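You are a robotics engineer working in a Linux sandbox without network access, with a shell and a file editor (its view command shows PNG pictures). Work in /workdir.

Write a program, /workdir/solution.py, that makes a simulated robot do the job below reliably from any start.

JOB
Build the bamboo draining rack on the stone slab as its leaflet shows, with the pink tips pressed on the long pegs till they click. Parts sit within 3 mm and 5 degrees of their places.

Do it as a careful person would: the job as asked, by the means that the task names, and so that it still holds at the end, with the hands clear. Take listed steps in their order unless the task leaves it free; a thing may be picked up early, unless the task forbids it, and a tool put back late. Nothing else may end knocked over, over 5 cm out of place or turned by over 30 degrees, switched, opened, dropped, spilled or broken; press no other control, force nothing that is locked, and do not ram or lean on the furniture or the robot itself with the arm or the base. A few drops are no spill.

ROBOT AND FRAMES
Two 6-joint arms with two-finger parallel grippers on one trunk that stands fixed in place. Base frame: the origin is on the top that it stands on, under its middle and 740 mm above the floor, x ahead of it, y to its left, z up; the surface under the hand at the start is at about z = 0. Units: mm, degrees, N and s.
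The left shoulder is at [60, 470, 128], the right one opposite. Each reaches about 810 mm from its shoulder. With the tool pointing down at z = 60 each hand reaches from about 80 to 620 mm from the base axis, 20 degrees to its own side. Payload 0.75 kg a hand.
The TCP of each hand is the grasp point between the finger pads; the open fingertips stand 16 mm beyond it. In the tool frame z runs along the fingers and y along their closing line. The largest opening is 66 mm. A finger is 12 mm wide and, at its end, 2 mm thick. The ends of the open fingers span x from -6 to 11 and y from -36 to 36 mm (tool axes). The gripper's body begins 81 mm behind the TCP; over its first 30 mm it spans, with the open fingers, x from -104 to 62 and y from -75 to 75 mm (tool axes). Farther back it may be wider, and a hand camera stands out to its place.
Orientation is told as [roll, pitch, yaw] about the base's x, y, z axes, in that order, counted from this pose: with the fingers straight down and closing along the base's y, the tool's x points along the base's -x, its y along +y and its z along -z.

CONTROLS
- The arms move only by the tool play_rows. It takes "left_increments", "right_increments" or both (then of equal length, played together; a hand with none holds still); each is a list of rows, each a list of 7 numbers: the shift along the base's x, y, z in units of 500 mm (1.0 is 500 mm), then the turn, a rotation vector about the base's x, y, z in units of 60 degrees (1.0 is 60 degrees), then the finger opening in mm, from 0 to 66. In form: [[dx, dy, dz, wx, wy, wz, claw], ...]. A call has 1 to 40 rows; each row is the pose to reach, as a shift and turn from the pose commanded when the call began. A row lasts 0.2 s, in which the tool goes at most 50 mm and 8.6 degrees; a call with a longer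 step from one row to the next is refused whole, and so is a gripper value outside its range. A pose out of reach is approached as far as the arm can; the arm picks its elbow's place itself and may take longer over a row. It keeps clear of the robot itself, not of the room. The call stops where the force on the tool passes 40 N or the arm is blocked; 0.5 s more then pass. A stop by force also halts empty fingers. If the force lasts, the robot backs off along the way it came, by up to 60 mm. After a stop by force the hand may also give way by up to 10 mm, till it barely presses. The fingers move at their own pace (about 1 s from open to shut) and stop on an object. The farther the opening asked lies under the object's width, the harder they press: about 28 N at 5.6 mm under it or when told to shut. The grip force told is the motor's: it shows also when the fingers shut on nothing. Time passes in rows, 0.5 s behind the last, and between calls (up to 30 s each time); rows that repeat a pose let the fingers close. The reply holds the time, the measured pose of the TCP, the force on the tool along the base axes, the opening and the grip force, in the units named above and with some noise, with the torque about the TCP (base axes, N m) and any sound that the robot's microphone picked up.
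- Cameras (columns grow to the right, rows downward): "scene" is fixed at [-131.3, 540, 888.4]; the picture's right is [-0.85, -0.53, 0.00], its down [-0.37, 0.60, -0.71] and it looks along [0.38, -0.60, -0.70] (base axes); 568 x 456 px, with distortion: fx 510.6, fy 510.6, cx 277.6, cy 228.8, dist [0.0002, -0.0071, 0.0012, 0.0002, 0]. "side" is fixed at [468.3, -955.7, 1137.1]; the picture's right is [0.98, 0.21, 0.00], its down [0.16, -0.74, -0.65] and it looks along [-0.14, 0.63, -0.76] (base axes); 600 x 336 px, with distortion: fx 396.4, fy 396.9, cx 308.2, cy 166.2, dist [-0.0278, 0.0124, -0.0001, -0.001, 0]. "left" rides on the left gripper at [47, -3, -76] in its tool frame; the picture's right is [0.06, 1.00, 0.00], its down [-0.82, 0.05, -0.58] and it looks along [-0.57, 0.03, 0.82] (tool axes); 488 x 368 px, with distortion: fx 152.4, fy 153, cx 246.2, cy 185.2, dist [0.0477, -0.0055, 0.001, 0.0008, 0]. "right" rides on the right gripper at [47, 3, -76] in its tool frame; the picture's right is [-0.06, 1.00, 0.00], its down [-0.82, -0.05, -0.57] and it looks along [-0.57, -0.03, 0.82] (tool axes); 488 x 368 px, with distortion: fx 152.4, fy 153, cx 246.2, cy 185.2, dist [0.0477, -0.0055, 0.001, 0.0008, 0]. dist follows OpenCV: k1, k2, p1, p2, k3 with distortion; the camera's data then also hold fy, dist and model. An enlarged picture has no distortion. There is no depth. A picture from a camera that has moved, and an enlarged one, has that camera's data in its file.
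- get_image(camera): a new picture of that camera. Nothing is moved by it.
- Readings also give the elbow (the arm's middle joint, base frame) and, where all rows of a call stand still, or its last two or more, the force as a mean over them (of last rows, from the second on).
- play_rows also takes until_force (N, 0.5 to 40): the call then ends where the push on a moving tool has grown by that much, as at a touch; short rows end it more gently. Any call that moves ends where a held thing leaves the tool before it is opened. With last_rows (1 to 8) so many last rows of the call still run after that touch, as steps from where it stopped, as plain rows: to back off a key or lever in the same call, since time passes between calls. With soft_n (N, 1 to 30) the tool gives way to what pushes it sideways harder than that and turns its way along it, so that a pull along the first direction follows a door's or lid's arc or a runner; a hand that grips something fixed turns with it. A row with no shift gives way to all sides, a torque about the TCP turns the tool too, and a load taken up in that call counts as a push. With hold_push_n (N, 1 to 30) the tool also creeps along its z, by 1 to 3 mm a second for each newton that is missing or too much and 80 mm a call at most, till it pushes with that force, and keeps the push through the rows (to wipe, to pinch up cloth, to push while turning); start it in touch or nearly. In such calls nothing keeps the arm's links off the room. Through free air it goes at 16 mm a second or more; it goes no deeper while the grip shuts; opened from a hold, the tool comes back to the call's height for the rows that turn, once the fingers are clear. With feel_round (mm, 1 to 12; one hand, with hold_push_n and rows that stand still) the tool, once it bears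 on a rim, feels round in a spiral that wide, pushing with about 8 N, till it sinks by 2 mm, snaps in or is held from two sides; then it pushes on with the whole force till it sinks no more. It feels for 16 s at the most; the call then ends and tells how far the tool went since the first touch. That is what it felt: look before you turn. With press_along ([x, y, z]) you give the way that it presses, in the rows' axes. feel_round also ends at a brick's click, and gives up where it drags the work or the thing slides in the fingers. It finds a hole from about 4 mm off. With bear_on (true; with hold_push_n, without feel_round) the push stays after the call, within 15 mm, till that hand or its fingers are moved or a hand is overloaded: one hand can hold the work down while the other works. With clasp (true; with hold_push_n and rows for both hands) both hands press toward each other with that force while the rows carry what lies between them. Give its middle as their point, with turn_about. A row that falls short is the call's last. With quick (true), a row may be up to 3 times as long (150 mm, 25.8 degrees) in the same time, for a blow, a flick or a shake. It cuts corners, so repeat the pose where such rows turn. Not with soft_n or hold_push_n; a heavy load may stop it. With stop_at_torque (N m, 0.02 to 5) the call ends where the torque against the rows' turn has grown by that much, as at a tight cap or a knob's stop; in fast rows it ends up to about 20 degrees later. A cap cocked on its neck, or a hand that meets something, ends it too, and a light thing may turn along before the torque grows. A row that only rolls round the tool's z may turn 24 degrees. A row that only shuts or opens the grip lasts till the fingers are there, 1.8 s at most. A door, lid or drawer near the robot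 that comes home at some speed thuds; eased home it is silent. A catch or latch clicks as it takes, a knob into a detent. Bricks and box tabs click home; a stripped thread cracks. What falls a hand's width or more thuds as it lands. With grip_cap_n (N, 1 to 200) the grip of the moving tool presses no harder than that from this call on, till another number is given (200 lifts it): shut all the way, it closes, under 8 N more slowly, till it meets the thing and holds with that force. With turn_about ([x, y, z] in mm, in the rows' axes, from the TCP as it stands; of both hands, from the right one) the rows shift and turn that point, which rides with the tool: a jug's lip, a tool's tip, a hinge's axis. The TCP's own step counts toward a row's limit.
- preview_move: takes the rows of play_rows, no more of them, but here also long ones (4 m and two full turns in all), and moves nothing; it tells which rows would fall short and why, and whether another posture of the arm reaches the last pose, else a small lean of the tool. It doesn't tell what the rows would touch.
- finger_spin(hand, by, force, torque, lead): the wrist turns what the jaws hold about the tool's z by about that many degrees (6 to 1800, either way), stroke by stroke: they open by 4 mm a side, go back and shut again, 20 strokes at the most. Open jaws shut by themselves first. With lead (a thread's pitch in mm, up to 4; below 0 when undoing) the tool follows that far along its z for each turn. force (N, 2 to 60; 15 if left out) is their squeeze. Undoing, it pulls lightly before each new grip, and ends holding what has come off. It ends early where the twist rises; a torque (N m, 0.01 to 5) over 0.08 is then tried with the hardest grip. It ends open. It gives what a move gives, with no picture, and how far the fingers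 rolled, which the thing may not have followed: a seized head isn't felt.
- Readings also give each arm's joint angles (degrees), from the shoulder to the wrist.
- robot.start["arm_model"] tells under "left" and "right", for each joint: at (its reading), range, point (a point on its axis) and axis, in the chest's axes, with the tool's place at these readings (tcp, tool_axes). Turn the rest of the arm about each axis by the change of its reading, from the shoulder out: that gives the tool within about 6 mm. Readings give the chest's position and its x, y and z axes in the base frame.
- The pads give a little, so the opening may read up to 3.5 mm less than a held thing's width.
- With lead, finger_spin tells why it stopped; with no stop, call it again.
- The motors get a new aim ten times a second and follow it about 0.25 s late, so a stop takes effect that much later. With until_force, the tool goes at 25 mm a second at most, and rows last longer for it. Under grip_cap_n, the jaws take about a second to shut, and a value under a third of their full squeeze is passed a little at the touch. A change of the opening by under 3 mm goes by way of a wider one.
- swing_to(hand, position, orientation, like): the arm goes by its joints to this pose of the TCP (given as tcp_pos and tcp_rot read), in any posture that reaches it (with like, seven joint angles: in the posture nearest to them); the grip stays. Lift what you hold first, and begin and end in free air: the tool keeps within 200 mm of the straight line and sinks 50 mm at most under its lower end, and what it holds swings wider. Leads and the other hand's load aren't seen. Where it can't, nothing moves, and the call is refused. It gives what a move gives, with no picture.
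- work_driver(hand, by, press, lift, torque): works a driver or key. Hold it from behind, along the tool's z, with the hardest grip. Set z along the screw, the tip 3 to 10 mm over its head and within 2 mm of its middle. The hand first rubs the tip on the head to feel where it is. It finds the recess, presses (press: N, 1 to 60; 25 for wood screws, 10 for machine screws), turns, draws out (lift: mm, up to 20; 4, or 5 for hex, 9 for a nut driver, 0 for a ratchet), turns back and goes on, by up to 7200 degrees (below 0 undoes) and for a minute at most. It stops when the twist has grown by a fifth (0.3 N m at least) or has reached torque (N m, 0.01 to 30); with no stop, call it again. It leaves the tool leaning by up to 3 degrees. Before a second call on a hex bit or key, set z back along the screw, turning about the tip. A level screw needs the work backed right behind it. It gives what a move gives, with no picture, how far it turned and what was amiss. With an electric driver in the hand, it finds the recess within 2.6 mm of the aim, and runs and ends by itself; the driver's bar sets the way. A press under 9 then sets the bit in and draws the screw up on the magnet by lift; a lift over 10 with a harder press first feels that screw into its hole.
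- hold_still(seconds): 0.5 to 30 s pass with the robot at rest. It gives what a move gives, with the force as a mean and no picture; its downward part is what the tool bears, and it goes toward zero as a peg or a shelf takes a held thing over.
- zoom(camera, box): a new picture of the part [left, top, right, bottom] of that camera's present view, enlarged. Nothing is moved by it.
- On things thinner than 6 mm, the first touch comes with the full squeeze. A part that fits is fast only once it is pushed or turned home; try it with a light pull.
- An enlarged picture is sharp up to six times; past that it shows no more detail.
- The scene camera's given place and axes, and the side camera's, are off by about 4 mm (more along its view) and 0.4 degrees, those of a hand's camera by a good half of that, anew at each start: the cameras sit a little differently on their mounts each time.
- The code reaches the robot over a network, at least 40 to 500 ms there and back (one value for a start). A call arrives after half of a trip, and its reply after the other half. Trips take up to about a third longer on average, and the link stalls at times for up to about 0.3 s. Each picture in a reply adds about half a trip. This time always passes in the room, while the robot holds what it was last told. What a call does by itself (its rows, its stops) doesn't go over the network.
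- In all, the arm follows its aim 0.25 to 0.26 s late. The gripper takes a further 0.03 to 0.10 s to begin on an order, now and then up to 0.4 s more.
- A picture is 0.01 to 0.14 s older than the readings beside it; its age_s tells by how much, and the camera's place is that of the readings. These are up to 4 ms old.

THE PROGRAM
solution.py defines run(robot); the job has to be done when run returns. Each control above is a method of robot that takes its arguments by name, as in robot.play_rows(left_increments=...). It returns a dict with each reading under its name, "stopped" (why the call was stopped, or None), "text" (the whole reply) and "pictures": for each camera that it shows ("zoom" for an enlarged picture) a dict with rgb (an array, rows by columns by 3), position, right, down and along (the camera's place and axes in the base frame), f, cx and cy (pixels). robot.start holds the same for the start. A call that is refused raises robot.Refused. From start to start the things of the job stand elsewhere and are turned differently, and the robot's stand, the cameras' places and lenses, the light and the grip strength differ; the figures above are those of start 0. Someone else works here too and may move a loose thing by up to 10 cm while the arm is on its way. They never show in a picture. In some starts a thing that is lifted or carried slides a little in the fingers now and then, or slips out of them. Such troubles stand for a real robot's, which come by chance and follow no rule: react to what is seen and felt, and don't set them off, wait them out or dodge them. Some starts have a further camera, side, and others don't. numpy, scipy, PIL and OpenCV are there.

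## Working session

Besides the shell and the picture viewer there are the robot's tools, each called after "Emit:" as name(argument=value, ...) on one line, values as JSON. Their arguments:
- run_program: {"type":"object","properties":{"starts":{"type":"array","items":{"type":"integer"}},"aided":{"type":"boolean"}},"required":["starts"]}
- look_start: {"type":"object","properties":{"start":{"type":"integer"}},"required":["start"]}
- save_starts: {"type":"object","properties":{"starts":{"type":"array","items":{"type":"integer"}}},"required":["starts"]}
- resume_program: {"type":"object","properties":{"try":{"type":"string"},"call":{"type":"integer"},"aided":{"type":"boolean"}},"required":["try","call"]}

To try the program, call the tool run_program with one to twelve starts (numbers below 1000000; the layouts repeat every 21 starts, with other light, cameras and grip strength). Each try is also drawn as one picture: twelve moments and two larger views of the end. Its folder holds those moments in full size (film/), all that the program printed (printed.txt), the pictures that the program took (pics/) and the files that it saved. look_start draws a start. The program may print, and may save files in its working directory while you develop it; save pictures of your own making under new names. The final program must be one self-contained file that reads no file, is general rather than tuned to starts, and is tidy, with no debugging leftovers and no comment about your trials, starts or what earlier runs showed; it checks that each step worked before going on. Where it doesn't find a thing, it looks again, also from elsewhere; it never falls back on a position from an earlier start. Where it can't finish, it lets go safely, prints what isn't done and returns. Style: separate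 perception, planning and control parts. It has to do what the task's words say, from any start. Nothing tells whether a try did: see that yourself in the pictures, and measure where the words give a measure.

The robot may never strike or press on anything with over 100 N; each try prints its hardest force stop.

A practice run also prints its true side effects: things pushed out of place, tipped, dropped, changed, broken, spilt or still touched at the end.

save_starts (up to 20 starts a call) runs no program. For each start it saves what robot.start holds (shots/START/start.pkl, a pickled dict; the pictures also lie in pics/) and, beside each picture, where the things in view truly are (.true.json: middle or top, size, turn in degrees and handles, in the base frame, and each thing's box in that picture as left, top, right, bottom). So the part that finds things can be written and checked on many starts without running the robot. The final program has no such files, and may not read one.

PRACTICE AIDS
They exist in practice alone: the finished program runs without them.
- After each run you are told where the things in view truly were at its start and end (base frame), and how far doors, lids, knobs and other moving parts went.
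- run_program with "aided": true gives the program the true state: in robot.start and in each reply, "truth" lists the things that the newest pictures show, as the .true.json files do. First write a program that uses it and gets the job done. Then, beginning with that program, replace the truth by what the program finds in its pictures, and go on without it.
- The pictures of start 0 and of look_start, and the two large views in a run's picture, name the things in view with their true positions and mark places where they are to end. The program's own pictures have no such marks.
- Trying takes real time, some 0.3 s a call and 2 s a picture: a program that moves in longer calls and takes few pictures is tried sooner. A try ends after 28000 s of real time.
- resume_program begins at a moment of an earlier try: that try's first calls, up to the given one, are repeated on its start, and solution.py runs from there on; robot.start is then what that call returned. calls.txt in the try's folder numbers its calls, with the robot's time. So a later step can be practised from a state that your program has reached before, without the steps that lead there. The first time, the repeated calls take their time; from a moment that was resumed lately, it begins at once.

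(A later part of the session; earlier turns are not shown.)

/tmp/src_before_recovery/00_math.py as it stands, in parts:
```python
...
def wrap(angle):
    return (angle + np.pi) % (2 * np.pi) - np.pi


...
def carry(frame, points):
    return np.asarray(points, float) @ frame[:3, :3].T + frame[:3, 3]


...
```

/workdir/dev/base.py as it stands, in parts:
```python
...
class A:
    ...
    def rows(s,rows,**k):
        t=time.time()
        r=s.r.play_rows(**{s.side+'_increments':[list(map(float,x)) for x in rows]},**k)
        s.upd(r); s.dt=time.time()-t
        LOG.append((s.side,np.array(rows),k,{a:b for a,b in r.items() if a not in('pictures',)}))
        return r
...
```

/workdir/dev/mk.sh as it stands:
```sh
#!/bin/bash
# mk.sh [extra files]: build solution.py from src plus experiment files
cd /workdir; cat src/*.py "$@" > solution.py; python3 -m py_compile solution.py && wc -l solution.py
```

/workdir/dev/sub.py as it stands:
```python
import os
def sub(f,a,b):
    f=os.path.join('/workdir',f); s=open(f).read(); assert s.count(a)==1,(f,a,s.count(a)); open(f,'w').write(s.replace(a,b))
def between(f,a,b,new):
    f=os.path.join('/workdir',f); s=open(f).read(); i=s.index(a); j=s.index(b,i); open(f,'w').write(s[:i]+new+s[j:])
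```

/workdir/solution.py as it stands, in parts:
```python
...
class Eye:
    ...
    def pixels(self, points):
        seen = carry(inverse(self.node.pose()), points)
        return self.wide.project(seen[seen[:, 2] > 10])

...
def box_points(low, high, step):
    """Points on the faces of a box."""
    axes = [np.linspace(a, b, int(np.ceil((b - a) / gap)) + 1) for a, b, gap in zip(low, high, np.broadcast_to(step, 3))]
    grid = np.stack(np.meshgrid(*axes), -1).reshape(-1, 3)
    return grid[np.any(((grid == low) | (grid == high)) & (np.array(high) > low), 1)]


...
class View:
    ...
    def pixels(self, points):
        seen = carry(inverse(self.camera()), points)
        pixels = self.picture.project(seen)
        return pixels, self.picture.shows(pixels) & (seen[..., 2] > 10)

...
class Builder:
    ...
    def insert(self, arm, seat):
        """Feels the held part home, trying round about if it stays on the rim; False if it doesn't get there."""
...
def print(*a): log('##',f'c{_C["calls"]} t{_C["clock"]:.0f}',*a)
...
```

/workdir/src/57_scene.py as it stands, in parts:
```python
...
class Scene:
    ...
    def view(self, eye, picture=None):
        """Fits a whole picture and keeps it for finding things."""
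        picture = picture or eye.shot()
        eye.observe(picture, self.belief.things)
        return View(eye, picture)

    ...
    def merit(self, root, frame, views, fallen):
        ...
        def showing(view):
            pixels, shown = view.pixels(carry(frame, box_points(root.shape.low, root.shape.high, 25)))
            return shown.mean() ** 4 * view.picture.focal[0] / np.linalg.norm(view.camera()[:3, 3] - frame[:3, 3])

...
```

```bash
cd /workdir && dev/mk.sh && python3 - <<'E'
import ast,re
src=open('solution.py').read(); tree=ast.parse(src)
names=[]
for n in ast.walk(tree):
    if isinstance(n,(ast.FunctionDef,ast.ClassDef)): names.append(n.name)
for n in tree.body:
    if isinstance(n,ast.Assign):
        for t in ast.walk(n.targets[0]):
            if isinstance(t,ast.Name): names.append(t.id)
    if isinstance(n,(ast.Import,ast.ImportFrom)): names+= [a.asname or a.name for a in n.names]
attrs={n.attr for n in ast.walk(tree) if isinstance(n,ast.Attribute) and isinstance(n.ctx,ast.Store)}
loads={n.attr for n in ast.walk(tree) if isinstance(n,ast.Attribute) and isinstance(n.ctx,ast.Load)}
print('unused',[n for n in set(names) if len(re.findall(r'\b'+n+r'\b',src))<2 and not n.startswith('__')])
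print('stored only',attrs-loads)
for f in ast.walk(tree):
    if isinstance(f,ast.FunctionDef):
        st={n.id for n in ast.walk(f) if isinstance(n,ast.Name) and isinstance(n.ctx,ast.Store)}|{a.arg for a in f.args.args}
        ld={n.id for n in ast.walk(f) if isinstance(n,ast.Name) and isinstance(n.ctx,ast.Load)}
        u=st-ld-{'_','self'}
        if u: print(f.name,u)
print('longest',sorted(map(len,src.split('\n')))[-8:])
E
grep -n 'open(\|print(\|truth\|start [0-9]' solution.py
```

```text
2609 solution.py
unused ['wrap', 'run']
stored only {'scale'}
mount {'parent'}
camera_at {'stance'}
stand_at {'stance'}
merit {'pixels'}
showing {'pixels'}
longest [135, 135, 136, 137, 138, 138, 145, 146]
2485:        print(f"setback: {trouble}")
2609:    print("not in place: " + ", ".join(f"{count} x {kind}" for kind, count in undone.items()) if undone else "the rack is built")
```

```bash
cd /workdir && grep -n '\.scale\|wrap(' src/*.py dev/lib.py | grep -v _wrap; cat src/20_edges.py
```

```text
src/00_math.py:30:def wrap(angle):
src/20_edges.py:120:        self.owner, self.pixels, self.scale = owner[keep], rows[keep, 4:6], scale[keep]

# ======================================================================== perception: pictures

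STEP_KINDS = unit(np.array([(1, 0, 0), (0.05, 0.97, 0.25), (0, 0.8, -0.6)], np.float32))
STEP_FLOORS = (0.016, 0.07, 0.045)


class Picture:
    """One picture with its lens and with the camera's pose as the robot tells it."""

    def __init__(self, data):
        self.rgb = np.ascontiguousarray(data["rgb"])
        self.size = np.array(self.rgb.shape[1::-1])
        self.focal = np.array([data["f"], data.get("fy", data["f"])])
        self.centre = np.array([data["cx"], data["cy"]])
        self.dist = np.array(data.get("dist", np.zeros(5)), float)
        axes = np.array([data["right"], data["down"], data["along"]], float).T
        self.told = pose(data["position"], Rotation.from_matrix(axes).as_matrix())
        self.smooth = cv2.GaussianBlur(self.rgb.astype(np.float32), (0, 0), 0.7)
        self.tones = tone(self.smooth)
        self.hidden = np.zeros(self.rgb.shape[:2], np.uint8)
        self.maps = {}

    def project(self, points):
        """Pixels of points given in the camera's axes; those far outside the view stay outside."""
        ratio = points[..., :2] / np.maximum(points[..., 2:], 1e-3)
        x, y = ratio[..., 0], ratio[..., 1]
        k1, k2, p1, p2 = self.dist[:4]
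        r2 = np.minimum(x * x + y * y, 5.0)
        gain, xy = 1 + k1 * r2 + k2 * r2 * r2, np.clip(x * y, -5, 5)
        bent = np.stack([x * gain + 2 * p1 * xy + p2 * (r2 + 2 * np.minimum(x * x, 5)),
                         y * gain + 2 * p2 * xy + p1 * (r2 + 2 * np.minimum(y * y, 5))], -1)
        return bent * self.focal + self.centre

    def rays(self, pixels):
        matrix = np.array([[self.focal[0], 0, self.centre[0]], [0, self.focal[1], self.centre[1]], [0, 0, 1]])
        ratio = cv2.undistortPoints(np.reshape(pixels, (-1, 1, 2)).astype(float), matrix, self.dist)[:, 0]
        return unit(np.c_[ratio, np.ones(len(ratio))])

    def slopes(self, points):
        """Pixels, and how they move with the points (n by 2 by 3)."""
        pixels = self.project(points)
        return pixels, np.stack([(self.project(points + step) - pixels) / 0.01 for step in np.eye(3) * 0.01], -1)

    def shows(self, pixels, border=2):
        inside = np.all((pixels >= border) & (pixels <= self.size - 1 - border), -1)
        index = np.clip(np.rint(pixels), 0, self.size - 1).astype(int)
        return inside & (self.hidden[index[..., 1], index[..., 0]] == 0)

    def distances(self, hue, heading):
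        """Pixels to the nearest step of one kind of tone that rises toward one of twelve headings."""
        if hue not in self.maps:
            level = self.tones @ STEP_KINDS[hue]
            rise = [cv2.Sobel(level, cv2.CV_32F, dx, 1 - dx) / 8 for dx in (1, 0)]
            size = np.hypot(*rise)
            ridge = size >= 0.75 * cv2.dilate(size, np.ones((3, 3), np.uint8))
            self.maps[hue] = np.where((size > STEP_FLOORS[hue]) & ridge, np.arctan2(rise[1], rise[0]), 99)
        if (hue, heading) not in self.maps:
            angle = self.maps[hue]
            step = (angle < 9) & (np.cos(angle - np.float32(heading * 30 * DEG)) > np.cos(27 * DEG))
            self.maps[hue, heading] = cv2.distanceTransform((~step).astype(np.uint8), cv2.DIST_L2, 3)
        return self.maps[hue, heading]

    @staticmethod
    def sample(image, pixels):
        return cv2.remap(image, pixels.astype(np.float32), None, cv2.INTER_LINEAR, borderMode=cv2.BORDER_REPLICATE)


def trace(placed, eye, rays):
    """Casts rays into a list of (shape, pose): distance, index of the thing hit, material and expected tone."""
    depth = np.where(rays[:, 2] < -1e-6, -eye[2] / np.minimum(rays[:, 2], -1e-6), 1e5) + 5
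    owner, material, upness = np.full(len(rays), -1), np.full(len(rays), TABLE), np.ones(len(rays))
    for index, (shape, frame) in enumerate(placed):
        origin, local = carry(inverse(frame), eye), rays @ frame[:3, :3] + 1e-12
        near = np.flatnonzero(shape.enter(shape.low, shape.high, origin, local)[0])
        if len(near):
            far, normal, stuff = shape.cast(origin, local[near])
            first = far < depth[near]
            hit = near[first]
            depth[hit], owner[hit], material[hit] = far[first], index, stuff[first]
            upness[hit] = np.where(normal[first].any(1), normal[first] @ frame[2, :3], -1)
    tones = TONES[material].copy()
    tones[:, 0] += 0.22 * (upness - 1)
    return depth, owner, material, tones


class Edges:
    """The edge points that a picture should show of some things, with the change of tone across each."""

    def __init__(self, picture, camera, placed, wanted, spacing=5.0):
        self.picture = picture
        to_camera, eye = inverse(camera), camera[:3, 3]
        parts = [np.zeros((0, 11))]
        for index in wanted:
            shape, frame = placed[index]
            local, along, ridge = shape.edges(carry(inverse(frame), eye))
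            seen, tangent = carry(to_camera @ frame, local), along @ (to_camera @ frame)[:3, :3].T
            pixels = picture.project(seen)
            step = picture.project(seen + tangent * shape.STEP) - pixels
            share = np.linalg.norm(step, axis=1) / spacing
            keep = picture.shows(pixels, 3) & (seen[:, 2] > 20) & (shape.rank < share)
            length = shape.STEP / np.clip(share, 0.01, 1)
            parts.append(np.c_[np.full(len(local), index), seen, pixels, unit(step), shape.fillet, length, ridge][keep])
        rows = np.vstack(parts)
        owner, seen, tangent, fillet = rows[:, 0].astype(int), rows[:, 1:4], rows[:, 6:8], rows[:, 8]
        normal, slopes = np.c_[-tangent[:, 1], tangent[:, 0]], picture.slopes(seen)[1]
        across = np.einsum("ni,nij->nj", normal, slopes)
        scale, distance = np.linalg.norm(across, axis=1), np.linalg.norm(seen, axis=1)
        gap = np.maximum(0.6, 1.1 / scale) + 0.42 * fillet
        aside = gap[:, None] * unit(across)
        rays = unit(np.vstack([seen - aside, seen + aside])) @ camera[:3, :3].T
        depth, hit, material, tones = (a.reshape(2, len(rows), *a.shape[1:]) for a in trace(placed, eye, rays))
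        clear, own = depth > distance - 1 - 2 * gap, (hit == owner) & (depth < distance + 25)
        change = tones[1] - tones[0]
        contrast = np.linalg.norm(change, axis=1)
        outline = material[0] != material[1]
        keep = (np.any(clear, 0) & np.any(own, 0) & np.all(clear | own, 0) & (contrast > 0.12)
                & np.where(outline, rows[:, 10] == 0, np.isin(material[0], (BAMBOO, WHITE, PINK)))
                & np.all(material != STEEL, 0))
        self.owner, self.pixels, self.scale = owner[keep], rows[keep, 4:6], scale[keep]
        self.normal, self.tangent = normal[keep], tangent[keep]
        self.contrast, self.change = contrast[keep], unit(change[keep])
        self.points = carry(camera, seen[keep])
        self.slopes = slopes[keep] @ camera[:3, :3].T
        self.noise = np.hypot(0.3, scale * (0.12 + fillet * np.where(outline, 0.08, 0.3)))[keep]
        self.share = np.minimum(rows[keep, 9] / 8, 1)
        self.trust = np.where(outline, 1.0, 0.3)[keep]

    def __len__(self):
        return len(self.owner)

    def motion(self):
        """How each point's pixel moves with a small motion of its thing (n by 2 by 6)."""
        return np.concatenate([self.slopes, np.cross(self.points[:, None], self.slopes)], 2)

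    def nearness(self, rows, pixels, width):
        """How well trial pixels (trials by points by 2) of the given points lie on steps of their kind."""
        likeness = self.change[rows] @ STEP_KINDS.T
        hue = np.argmax(np.abs(likeness) * (1, 1.3, 1.2), 1)
        rise = self.normal[rows] * np.sign(likeness[np.arange(len(hue)), hue])[:, None]
        heading = np.rint(np.arctan2(rise[:, 1], rise[:, 0]) / (30 * DEG)).astype(int) % 12
        x, y = (np.clip(pixels[..., i] + 0.5, 0, self.picture.size[i] - 1).astype(int) for i in (0, 1))
        far = np.empty(x.shape, np.float32)
        for kind in set(zip(hue, heading)):
            same = (hue == kind[0]) & (heading == kind[1])
            far[:, same] = self.picture.distances(*kind)[y[:, same], x[:, same]]
        shown = (self.picture.hidden[y, x] == 0) & (x > 0) & (y > 0)
        shown &= (x < self.picture.size[0] - 1) & (y < self.picture.size[1] - 1)
        return np.where(shown, 1 / (1 + (np.minimum(far, 999) / width) ** 2), 0.3)

    def search(self, reach):
        """Looks across each point for steps of the expected kind: their offsets and strengths, best four."""
        offsets = np.arange(-reach - 2, reach + 2.1, 0.5)
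        line = self.pixels[:, None] + offsets[:, None] * self.normal[:, None]
        tones, colours = (sum(Picture.sample(image, line + s * self.tangent[:, None]) for s in (-1.2, 0, 1.2)) / 3
                          for image in (self.picture.tones, self.picture.smooth))
        level = np.einsum("nkc,nc->nk", tones, self.change)
        strength = (level[:, 6:] - level[:, :-6]) / self.contrast[:, None]
        peak = (strength[:, 1:-1] >= strength[:, :-2]) & (strength[:, 1:-1] > strength[:, 2:])
        strength = np.where(peak & self.picture.shows(line[:, 4:-4]), strength[:, 1:-1], 0)
        best = np.argsort(-strength, 1)[:, :4]
        row, at = np.arange(len(self))[:, None], best + 4
        step = colours[row, at + 4] - colours[row, at - 4]
        window = np.einsum("nmkc,nmc->nmk", colours[row[..., None], at[..., None] + np.arange(-4, 5)], step)
        rise = np.maximum(np.diff(window, axis=-1), 0) ** 2 + 1e-9
        fine = (rise * np.arange(-3.5, 4)).sum(-1) / rise.sum(-1)
        strength = strength[row, best]
        return offsets[at] + 0.5 * fine, np.where(strength > 0.22, np.minimum(strength, 0.8), 0)
```

```bash
cd /workdir && cat src/55_find.py
```

```text
# ======================================================================== perception: finding things

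CELL, CORNER, CELLS = 3.0, np.array([-240.0, -780.0]), (360, 522)
LEAFLET_SLOPE = 1.5
GRID = np.moveaxis(np.mgrid[:CELLS[0], :CELLS[1]], 0, -1) * CELL + CORNER


def cells_of(points):
    index = np.clip(np.rint((points[..., :2] - CORNER) / CELL).astype(int), 0, np.array(CELLS) - 1)
    return index[..., 0], index[..., 1]


def ramp(value, start, end):
    return np.clip((value - start) / (end - start), 0, 1)


def disc(radius):
    return cv2.getStructuringElement(cv2.MORPH_ELLIPSE, (2 * int(radius) + 1,) * 2)


def box_points(low, high, step):
    """Points on the faces of a box."""
    axes = [np.linspace(a, b, int(np.ceil((b - a) / gap)) + 1) for a, b, gap in zip(low, high, np.broadcast_to(step, 3))]
    grid = np.stack(np.meshgrid(*axes), -1).reshape(-1, 3)
    return grid[np.any(((grid == low) | (grid == high)) & (np.array(high) > low), 1)]


def column(x, y, radius, low, high):
    angles = np.arange(12) * 30 * DEG
    return np.array([(x + radius * np.cos(a), y + radius * np.sin(a), z) for a in angles for z in (low, high)])


def solids_of(thing):
    """A thing as convex pieces, each given by its corners in the base frame."""
    pieces = [box_points(low, high, 1e3) for low, high in thing.shape.boxes]
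    pieces += [column(x, y, max(r0, r1), z0, z1) for x, y, r0, z0, r1, z1, _ in thing.shape.cones]
    return [carry(thing.pose(), piece) for piece in pieces]


def height_map(solids):
    heights = np.zeros(CELLS, np.float32)
    for corners in sorted(solids, key=lambda corners: corners[:, 2].max()):
        outline = np.rint(16 * (corners[:, 1::-1] - CORNER[::-1]) / CELL).astype(np.int32)
        cv2.fillConvexPoly(heights, cv2.convexHull(outline), float(corners[:, 2].max()), cv2.LINE_8, 4)
    return heights


class View:
    """A picture kept with its eye, and sorted into materials by its hues against the table's."""

    def __init__(self, eye, picture, table=None):
        self.eye, self.picture, self.stance = eye, picture, eye.stance()
        self.table = self.table_tone() if table is None else table
        level, warm, green = np.moveaxis(picture.tones - self.table, -1, 0)
        plain = ramp(np.abs(green), 0.07, 0.04)
        self.level = np.where(warm < 0.25, level, np.nan)
        materials = {
            TABLE: ramp(np.abs(warm), 0.065, 0.045) * plain * ramp(level, -0.4, -0.3),
            STONE: ramp(np.abs(warm), 0.12, 0.07) * plain * ramp(level, -0.6, -0.45),
            BAMBOO: ramp(warm, 0.25, 0.45) * ramp(warm, 1.25, 1.1) * ramp(green, -0.03, 0.02) * ramp(green, 0.35, 0.25),
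            PINK: ramp(warm, 0.08, 0.18) * ramp(warm, 0.75, 0.6) * ramp(green + 0.15 * warm, -0.005, -0.04) * ramp(level, -0.5, -0.35),
            WHITE: ramp(warm, 0.035, 0.075) * ramp(warm, 0.35, 0.25) * plain * ramp(level, -0.6, -0.45),
            GREEN: ramp(level, -0.12, -0.24) * ramp(green - 0.15 * warm, 0.02, 0.06) * ramp(np.abs(warm), 0.3, 0.15)}
        self.materials = {material: share.astype(np.float16) for material, share in materials.items()}

    def table_tone(self):
        """The table is the coolest of the large, light surfaces."""
        picture = self.picture
        spots = np.mgrid[0:560:8, -480:480:8, 0:1].reshape(3, -1).T
        pixels, shown = self.pixels(spots)
        pixels = np.rint(pixels[shown]).astype(int)
        tones = picture.tones[pixels[:, 1], pixels[:, 0]] if shown.sum() > 60 else picture.tones[picture.hidden == 0]
        tones = tones[tones[:, 0] > np.percentile(tones[:, 0], 70) - 0.3]
        return np.median(tones[np.abs(tones[:, 1] - np.percentile(tones[:, 1], 30)) < 0.03], 0)

    def camera(self):
        return self.eye.camera_at(self.stance)

    def pixels(self, points):
        seen = carry(inverse(self.camera()), points)
        pixels = self.picture.project(seen)
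        return pixels, self.picture.shows(pixels) & (seen[..., 2] > 10)

    def layer(self, image, height):
        """An image laid on a level plane over the grid; NaN where it shows that plane badly or not at all."""
        points = np.dstack([GRID, np.full(CELLS, height)])
        pixels, shown = self.pixels(points)
        sight = self.camera()[:3, 3] - points
        distance = np.linalg.norm(sight, axis=-1)
        shown &= (sight[..., 2] > 0.45 * distance) & (distance < 4.2 * self.picture.focal[0])
        return np.where(shown, Picture.sample(image.astype(np.float32), pixels), np.nan)

    def silhouettes(self, things):
        """Where known things are in the picture: the distance to their far side, and where their material shows."""
        camera, depth = self.camera(), np.zeros(self.picture.hidden.shape, np.float32)
        borne_out = np.zeros(depth.shape, np.uint8)
        for thing in things:
            own = np.zeros_like(depth)
            for solid in solids_of(thing):
                seen = carry(inverse(camera), solid)
                if seen[:, 2].min() > 10:
                    outline = np.rint(np.clip(self.picture.project(seen), -3000, 3000)).astype(np.int32)
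                    cv2.fillConvexPoly(own, cv2.convexHull(outline), float(np.linalg.norm(seen, axis=1).max() + 20))
            borne_out |= (own > 0) & (self.materials[thing.shape.material] > 0.4)
            depth = np.maximum(depth, own)
        return cv2.dilate(depth, disc(4)), cv2.dilate(borne_out, disc(4))

    def agreement(self, things, thing):
        """The share of a thing's pixels that have its material, and how like its expected shading they are."""
        camera, picture = self.camera(), self.picture
        corners = self.pixels(carry(thing.pose(), box_points(thing.shape.low, thing.shape.high, 40)))[0]
        low, high = np.clip(corners.min(0), 0, picture.size - 1), np.clip(corners.max(0), 0, picture.size - 1)
        step = max(1, np.sqrt(np.prod(high - low) / 5000))
        pixels = np.rint(np.mgrid[low[0]:high[0] + 0.1:step, low[1]:high[1] + 0.1:step].reshape(2, -1).T).astype(int)
        rays = picture.rays(pixels) @ camera[:3, :3].T
        _, owner, _, tones = trace([(other.shape, other.pose()) for other in things], camera[:3, 3], rays)
        own = (owner == things.index(thing)) & picture.shows(pixels)
        if own.sum() < 12:
            return None
        x, y = pixels[own].T
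        expected, actual = (level - level.mean() for level in (tones[own, 0], picture.tones[y, x, 0]))
        return float(self.materials[thing.shape.material][y, x].mean()), float(unit(expected) @ unit(actual))


def known_mean(values, axis, default):
    """The mean of the values that aren't NaN, and their share."""
    known = np.isfinite(values)
    count = known.sum(axis)
    return np.where(count > 0, np.where(known, values, 0).sum(axis) / np.maximum(count, 1), default), known.mean(axis)


def fused(views, pick, height):
    return known_mean(np.array([view.layer(pick(view), height) for view in views]), 0, np.nan)[0]


def peaks(scores, spots, least, apart, most=8):
    """Indices of the best scores, no two of whose spots lie close together."""
    found = []
    for index in np.argsort(-scores)[:2000]:
        if scores[index] < least or len(found) == most:
            break
        if all(np.linalg.norm(spots[index] - spots[other]) > apart for other in found):
            found.append(index)
    return found


def patch(xs, ys):
    return np.array([(x, y) for x in xs for y in ys], float)


def sweep(layer, spots, groups, step):
    """For each yaw in steps of degrees, the layer's values at each group of points laid on each spot."""
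    flat_layer, origin = np.pad(layer, 60, constant_values=np.nan).astype(np.float32), np.array(cells_of(spots)).T + 60
    for yaw in np.arange(0, 180, step) * DEG:
        offsets = [np.rint(group @ turn(UP * yaw)[:2, :2].T / CELL).astype(int) @ (flat_layer.shape[1], 1) for group in groups]
        yield yaw, [flat_layer.ravel()[(origin @ (flat_layer.shape[1], 1))[:, None] + offset] for offset in offsets]


def best_poses(results, spots, least, apart):
    yaws, scores = (np.array(values) for values in zip(*results))
    return [flat(*spots[i], 0, yaws[scores[:, i].argmax()]) for i in peaks(scores.max(0), spots, least, apart)]


def find_blocks(views, region, material, length, width, height, hole=0.0):
    """Likely poses of a block of one material."""
    def shade(view):
        return np.where(view.materials[BAMBOO] > 0.3, np.nan, view.materials[GREEN]) if material == GREEN else view.materials[material]

    layer = fused(views, shade, 0.7 * height)
    near = cv2.dilate((layer > 0.6).astype(np.uint8), disc(hole / CELL + 2 * (hole > 0))) > 0
    spots = GRID[::2, ::2][(near & region)[::2, ::2]]
    if not len(spots):
        return []
    along, across = np.linspace(-1, 1, 13) * (length / 2 - 7), np.linspace(-1, 1, 2 + 2 * (width > 30)) * max(width / 2 - 7, 2)
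    inner, gap = patch(along, across), 6 + 0.35 * height
    groups = [inner[np.linalg.norm(inner, axis=1) >= hole + 3 * (hole > 0)]]
    groups += [patch(side * (length / 2 + gap + np.array([0, 4])), across) for side in (-1, 1)]
    groups += [patch(along, [side * (width / 2 + gap)]) for side in (-1, 1)] + [patch((-7, 7), (-7, 7))]
    results = []
    for yaw, values in sweep(layer, spots, groups, 3 if length > 200 else 5):
        inside, seen = known_mean(values[0], 1, 0)
        outside = [known_mean(group, 1, 0.3 if material == GREEN else 1)[0] for group in values[1:]]
        spill = 0.5 * np.maximum(outside[0], outside[1]) + 0.25 * (outside[2] + outside[3]) + 0.4 * outside[4] * (hole > 0)
        results.append((yaw, inside - spill - 0.8 * np.maximum((0.6 if material == GREEN else 0.95) - seen, 0)))
    return best_poses(results, spots, 0.55, 22)


def find_slabs(views, region):
    """Likely poses of a rectangle that is darker than the table all round."""
    layer = fused(views, lambda view: view.level, SLAB_TOP)
    stony = cv2.blur(np.nan_to_num(fused(views, lambda view: view.materials[STONE], SLAB_TOP), nan=0.7), (41, 41))
    spots = GRID[::3, ::3][((stony > 0.45) & region & np.isfinite(layer))[::3, ::3]]
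    if not len(spots):
        return []
    groups = [group for side in (-1, 1) for gap in (-9, 14)
              for group in (patch(np.linspace(-140, 140, 7), [side * (80 + gap)]), patch([side * (160 + gap)], np.linspace(-60, 60, 4)))]
    results = []
    for yaw, values in sweep(layer, spots, groups, 5):
        steps = [values[i + 2] - values[i] for i in (0, 1, 4, 5)]
        sides = np.array([np.nan_to_num(np.where(step > 0.42, 0, np.clip(step / 0.1, -1, 1)), nan=0.3).mean(1) for step in steps])
        results.append((yaw, 0.6 * sides.mean(0) + 0.4 * sides.min(0)))
    return best_poses(results, spots, 0.4, 40)[:3]


def smoothed(layer, radius):
    kernel = disc(radius / CELL).astype(np.float32)
    return cv2.filter2D(np.nan_to_num(layer).astype(np.float32), -1, kernel / kernel.sum())


def find_tips(views, region):
    layer = fused(views, lambda view: view.materials[PINK], TIP_HEIGHT / 2)
    scores = (1.4 * smoothed(layer, 7) - 1.5 * smoothed(layer, 27))[region]
    return [flat(*GRID[region][i]) for i in peaks(scores, GRID[region], 0.45, 15)]


def find_cups(views, region):
    layers = [fused(views, lambda view: view.materials[WHITE], height) for height in (15, 55, 100)]
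    inner = np.array([smoothed(layer, CUP_RADIUS - 2) for layer in layers])
    outer = np.array([smoothed(layer, 2.5 * CUP_RADIUS) for layer in layers])
    scores = (0.5 * (inner.min(0) + inner.mean(0)) - 0.8 * outer.mean(0))[region]
    return [flat(*GRID[region][i]) for i in peaks(scores, GRID[region], 0.15, 25, 6)]


def find(kind, views, region):
    """Likely poses, best first, of a kind of thing that stands on the table within a region of the grid."""
    if kind in ("slab", "tip", "cup"):
        return {"slab": find_slabs, "tip": find_tips, "cup": find_cups}[kind](views, region)
    if kind.endswith("peg"):
        return []
    shape = SHAPES[kind]
    length, width, _ = shape.high - shape.low
    return find_blocks(views, region, shape.material, length, width, shape.boxes[:, 1, 2].max(), 22.4 * (kind == "plate"))


def carve(views, things):
    """The height of what is neither table nor a known thing: space that no view sees through."""
    levels = np.r_[8:100:12, 110:290:20]
    points = np.stack(np.broadcast_arrays(*np.moveaxis(GRID[1::3, 1::3, None], -1, 0), levels), -1).reshape(-1, len(levels), 3)
    free, blocked = np.zeros(points.shape[:2], bool), np.zeros(points.shape[:2], bool)
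    for view in views:
        depth, borne_out = view.silhouettes(things)
        bare = cv2.medianBlur((view.materials[TABLE] > 0.5).astype(np.uint8), 3)
        bare = cv2.erode(cv2.morphologyEx(borne_out | bare, cv2.MORPH_OPEN, disc(4)), disc(1))
        pixels, shown = view.pixels(points)
        x, y = np.moveaxis(np.clip(np.rint(pixels), 0, view.picture.size - 1).astype(int), -1, 0)
        behind = (depth[y, x] > 0) & (np.linalg.norm(points - view.camera()[:3, 3], axis=-1) > depth[y, x])
        free |= shown & (bare[y, x] > 0) & ~behind
        blocked |= shown & (bare[y, x] == 0) & (depth[y, x] == 0)
    standing = np.logical_and.accumulate(blocked & ~free, axis=1).sum(1)
    heights = np.r_[0, levels + np.gradient(levels) / 2][standing].reshape(CELLS[0] // 3, -1)
    return lean_leaflets(np.kron(heights, np.ones((3, 3))), views)


def lean_leaflets(heights, views):
    """Views from the front can't see through the space over a sheet that leans back; this clears it."""
    paper = smoothed(fused(views, lambda view: view.materials[WHITE], 10), 75) > 0.3
    solid = cv2.morphologyEx((heights > 0).astype(np.uint8), cv2.MORPH_CLOSE, np.ones((1, 13), np.uint8))
    solid &= cv2.dilate(paper.astype(np.uint8), disc(45 / CELL))
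    sheet = cv2.morphologyEx(solid, cv2.MORPH_OPEN, np.ones((25, 45), np.uint8))
    sheet = (cv2.dilate(sheet, np.ones((13, 7), np.uint8)) & solid) > 0
    count = np.cumsum(sheet, 0)
    behind = (count - np.maximum.accumulate(np.where(sheet, 0, count), 0)) * CELL
    return np.where(sheet, np.minimum(10 + LEAFLET_SLOPE * behind, 260), heights).astype(np.float32)
```

```bash
cd /workdir && python3 - <<'E'
import sys; sys.path.insert(0,'dev')
from sub import sub
sub('src/00_math.py','''def wrap(angle):
    return (angle + np.pi) % (2 * np.pi) - np.pi


''','')
sub('src/20_edges.py','self.owner, self.pixels, self.scale = owner[keep], rows[keep, 4:6], scale[keep]','self.owner, self.pixels = owner[keep], rows[keep, 4:6]')
sub('src/57_scene.py','''            pixels, shown = view.pixels(carry(frame, box_points(root.shape.low, root.shape.high, 25)))
''','''            shown = view.pixels(carry(frame, box_points(root.shape.low, root.shape.high, 25)))[1]
''')
E
dev/mk.sh && grep -n 'wrap\|\.scale' solution.py; python3 -c "import solution" && echo ok; df -h /workdir | tail -1; du -sh runs
```

```text
2605 solution.py
ok
/dev/vda        252G  8.4G   73G  11% /
6.9G	runs
```

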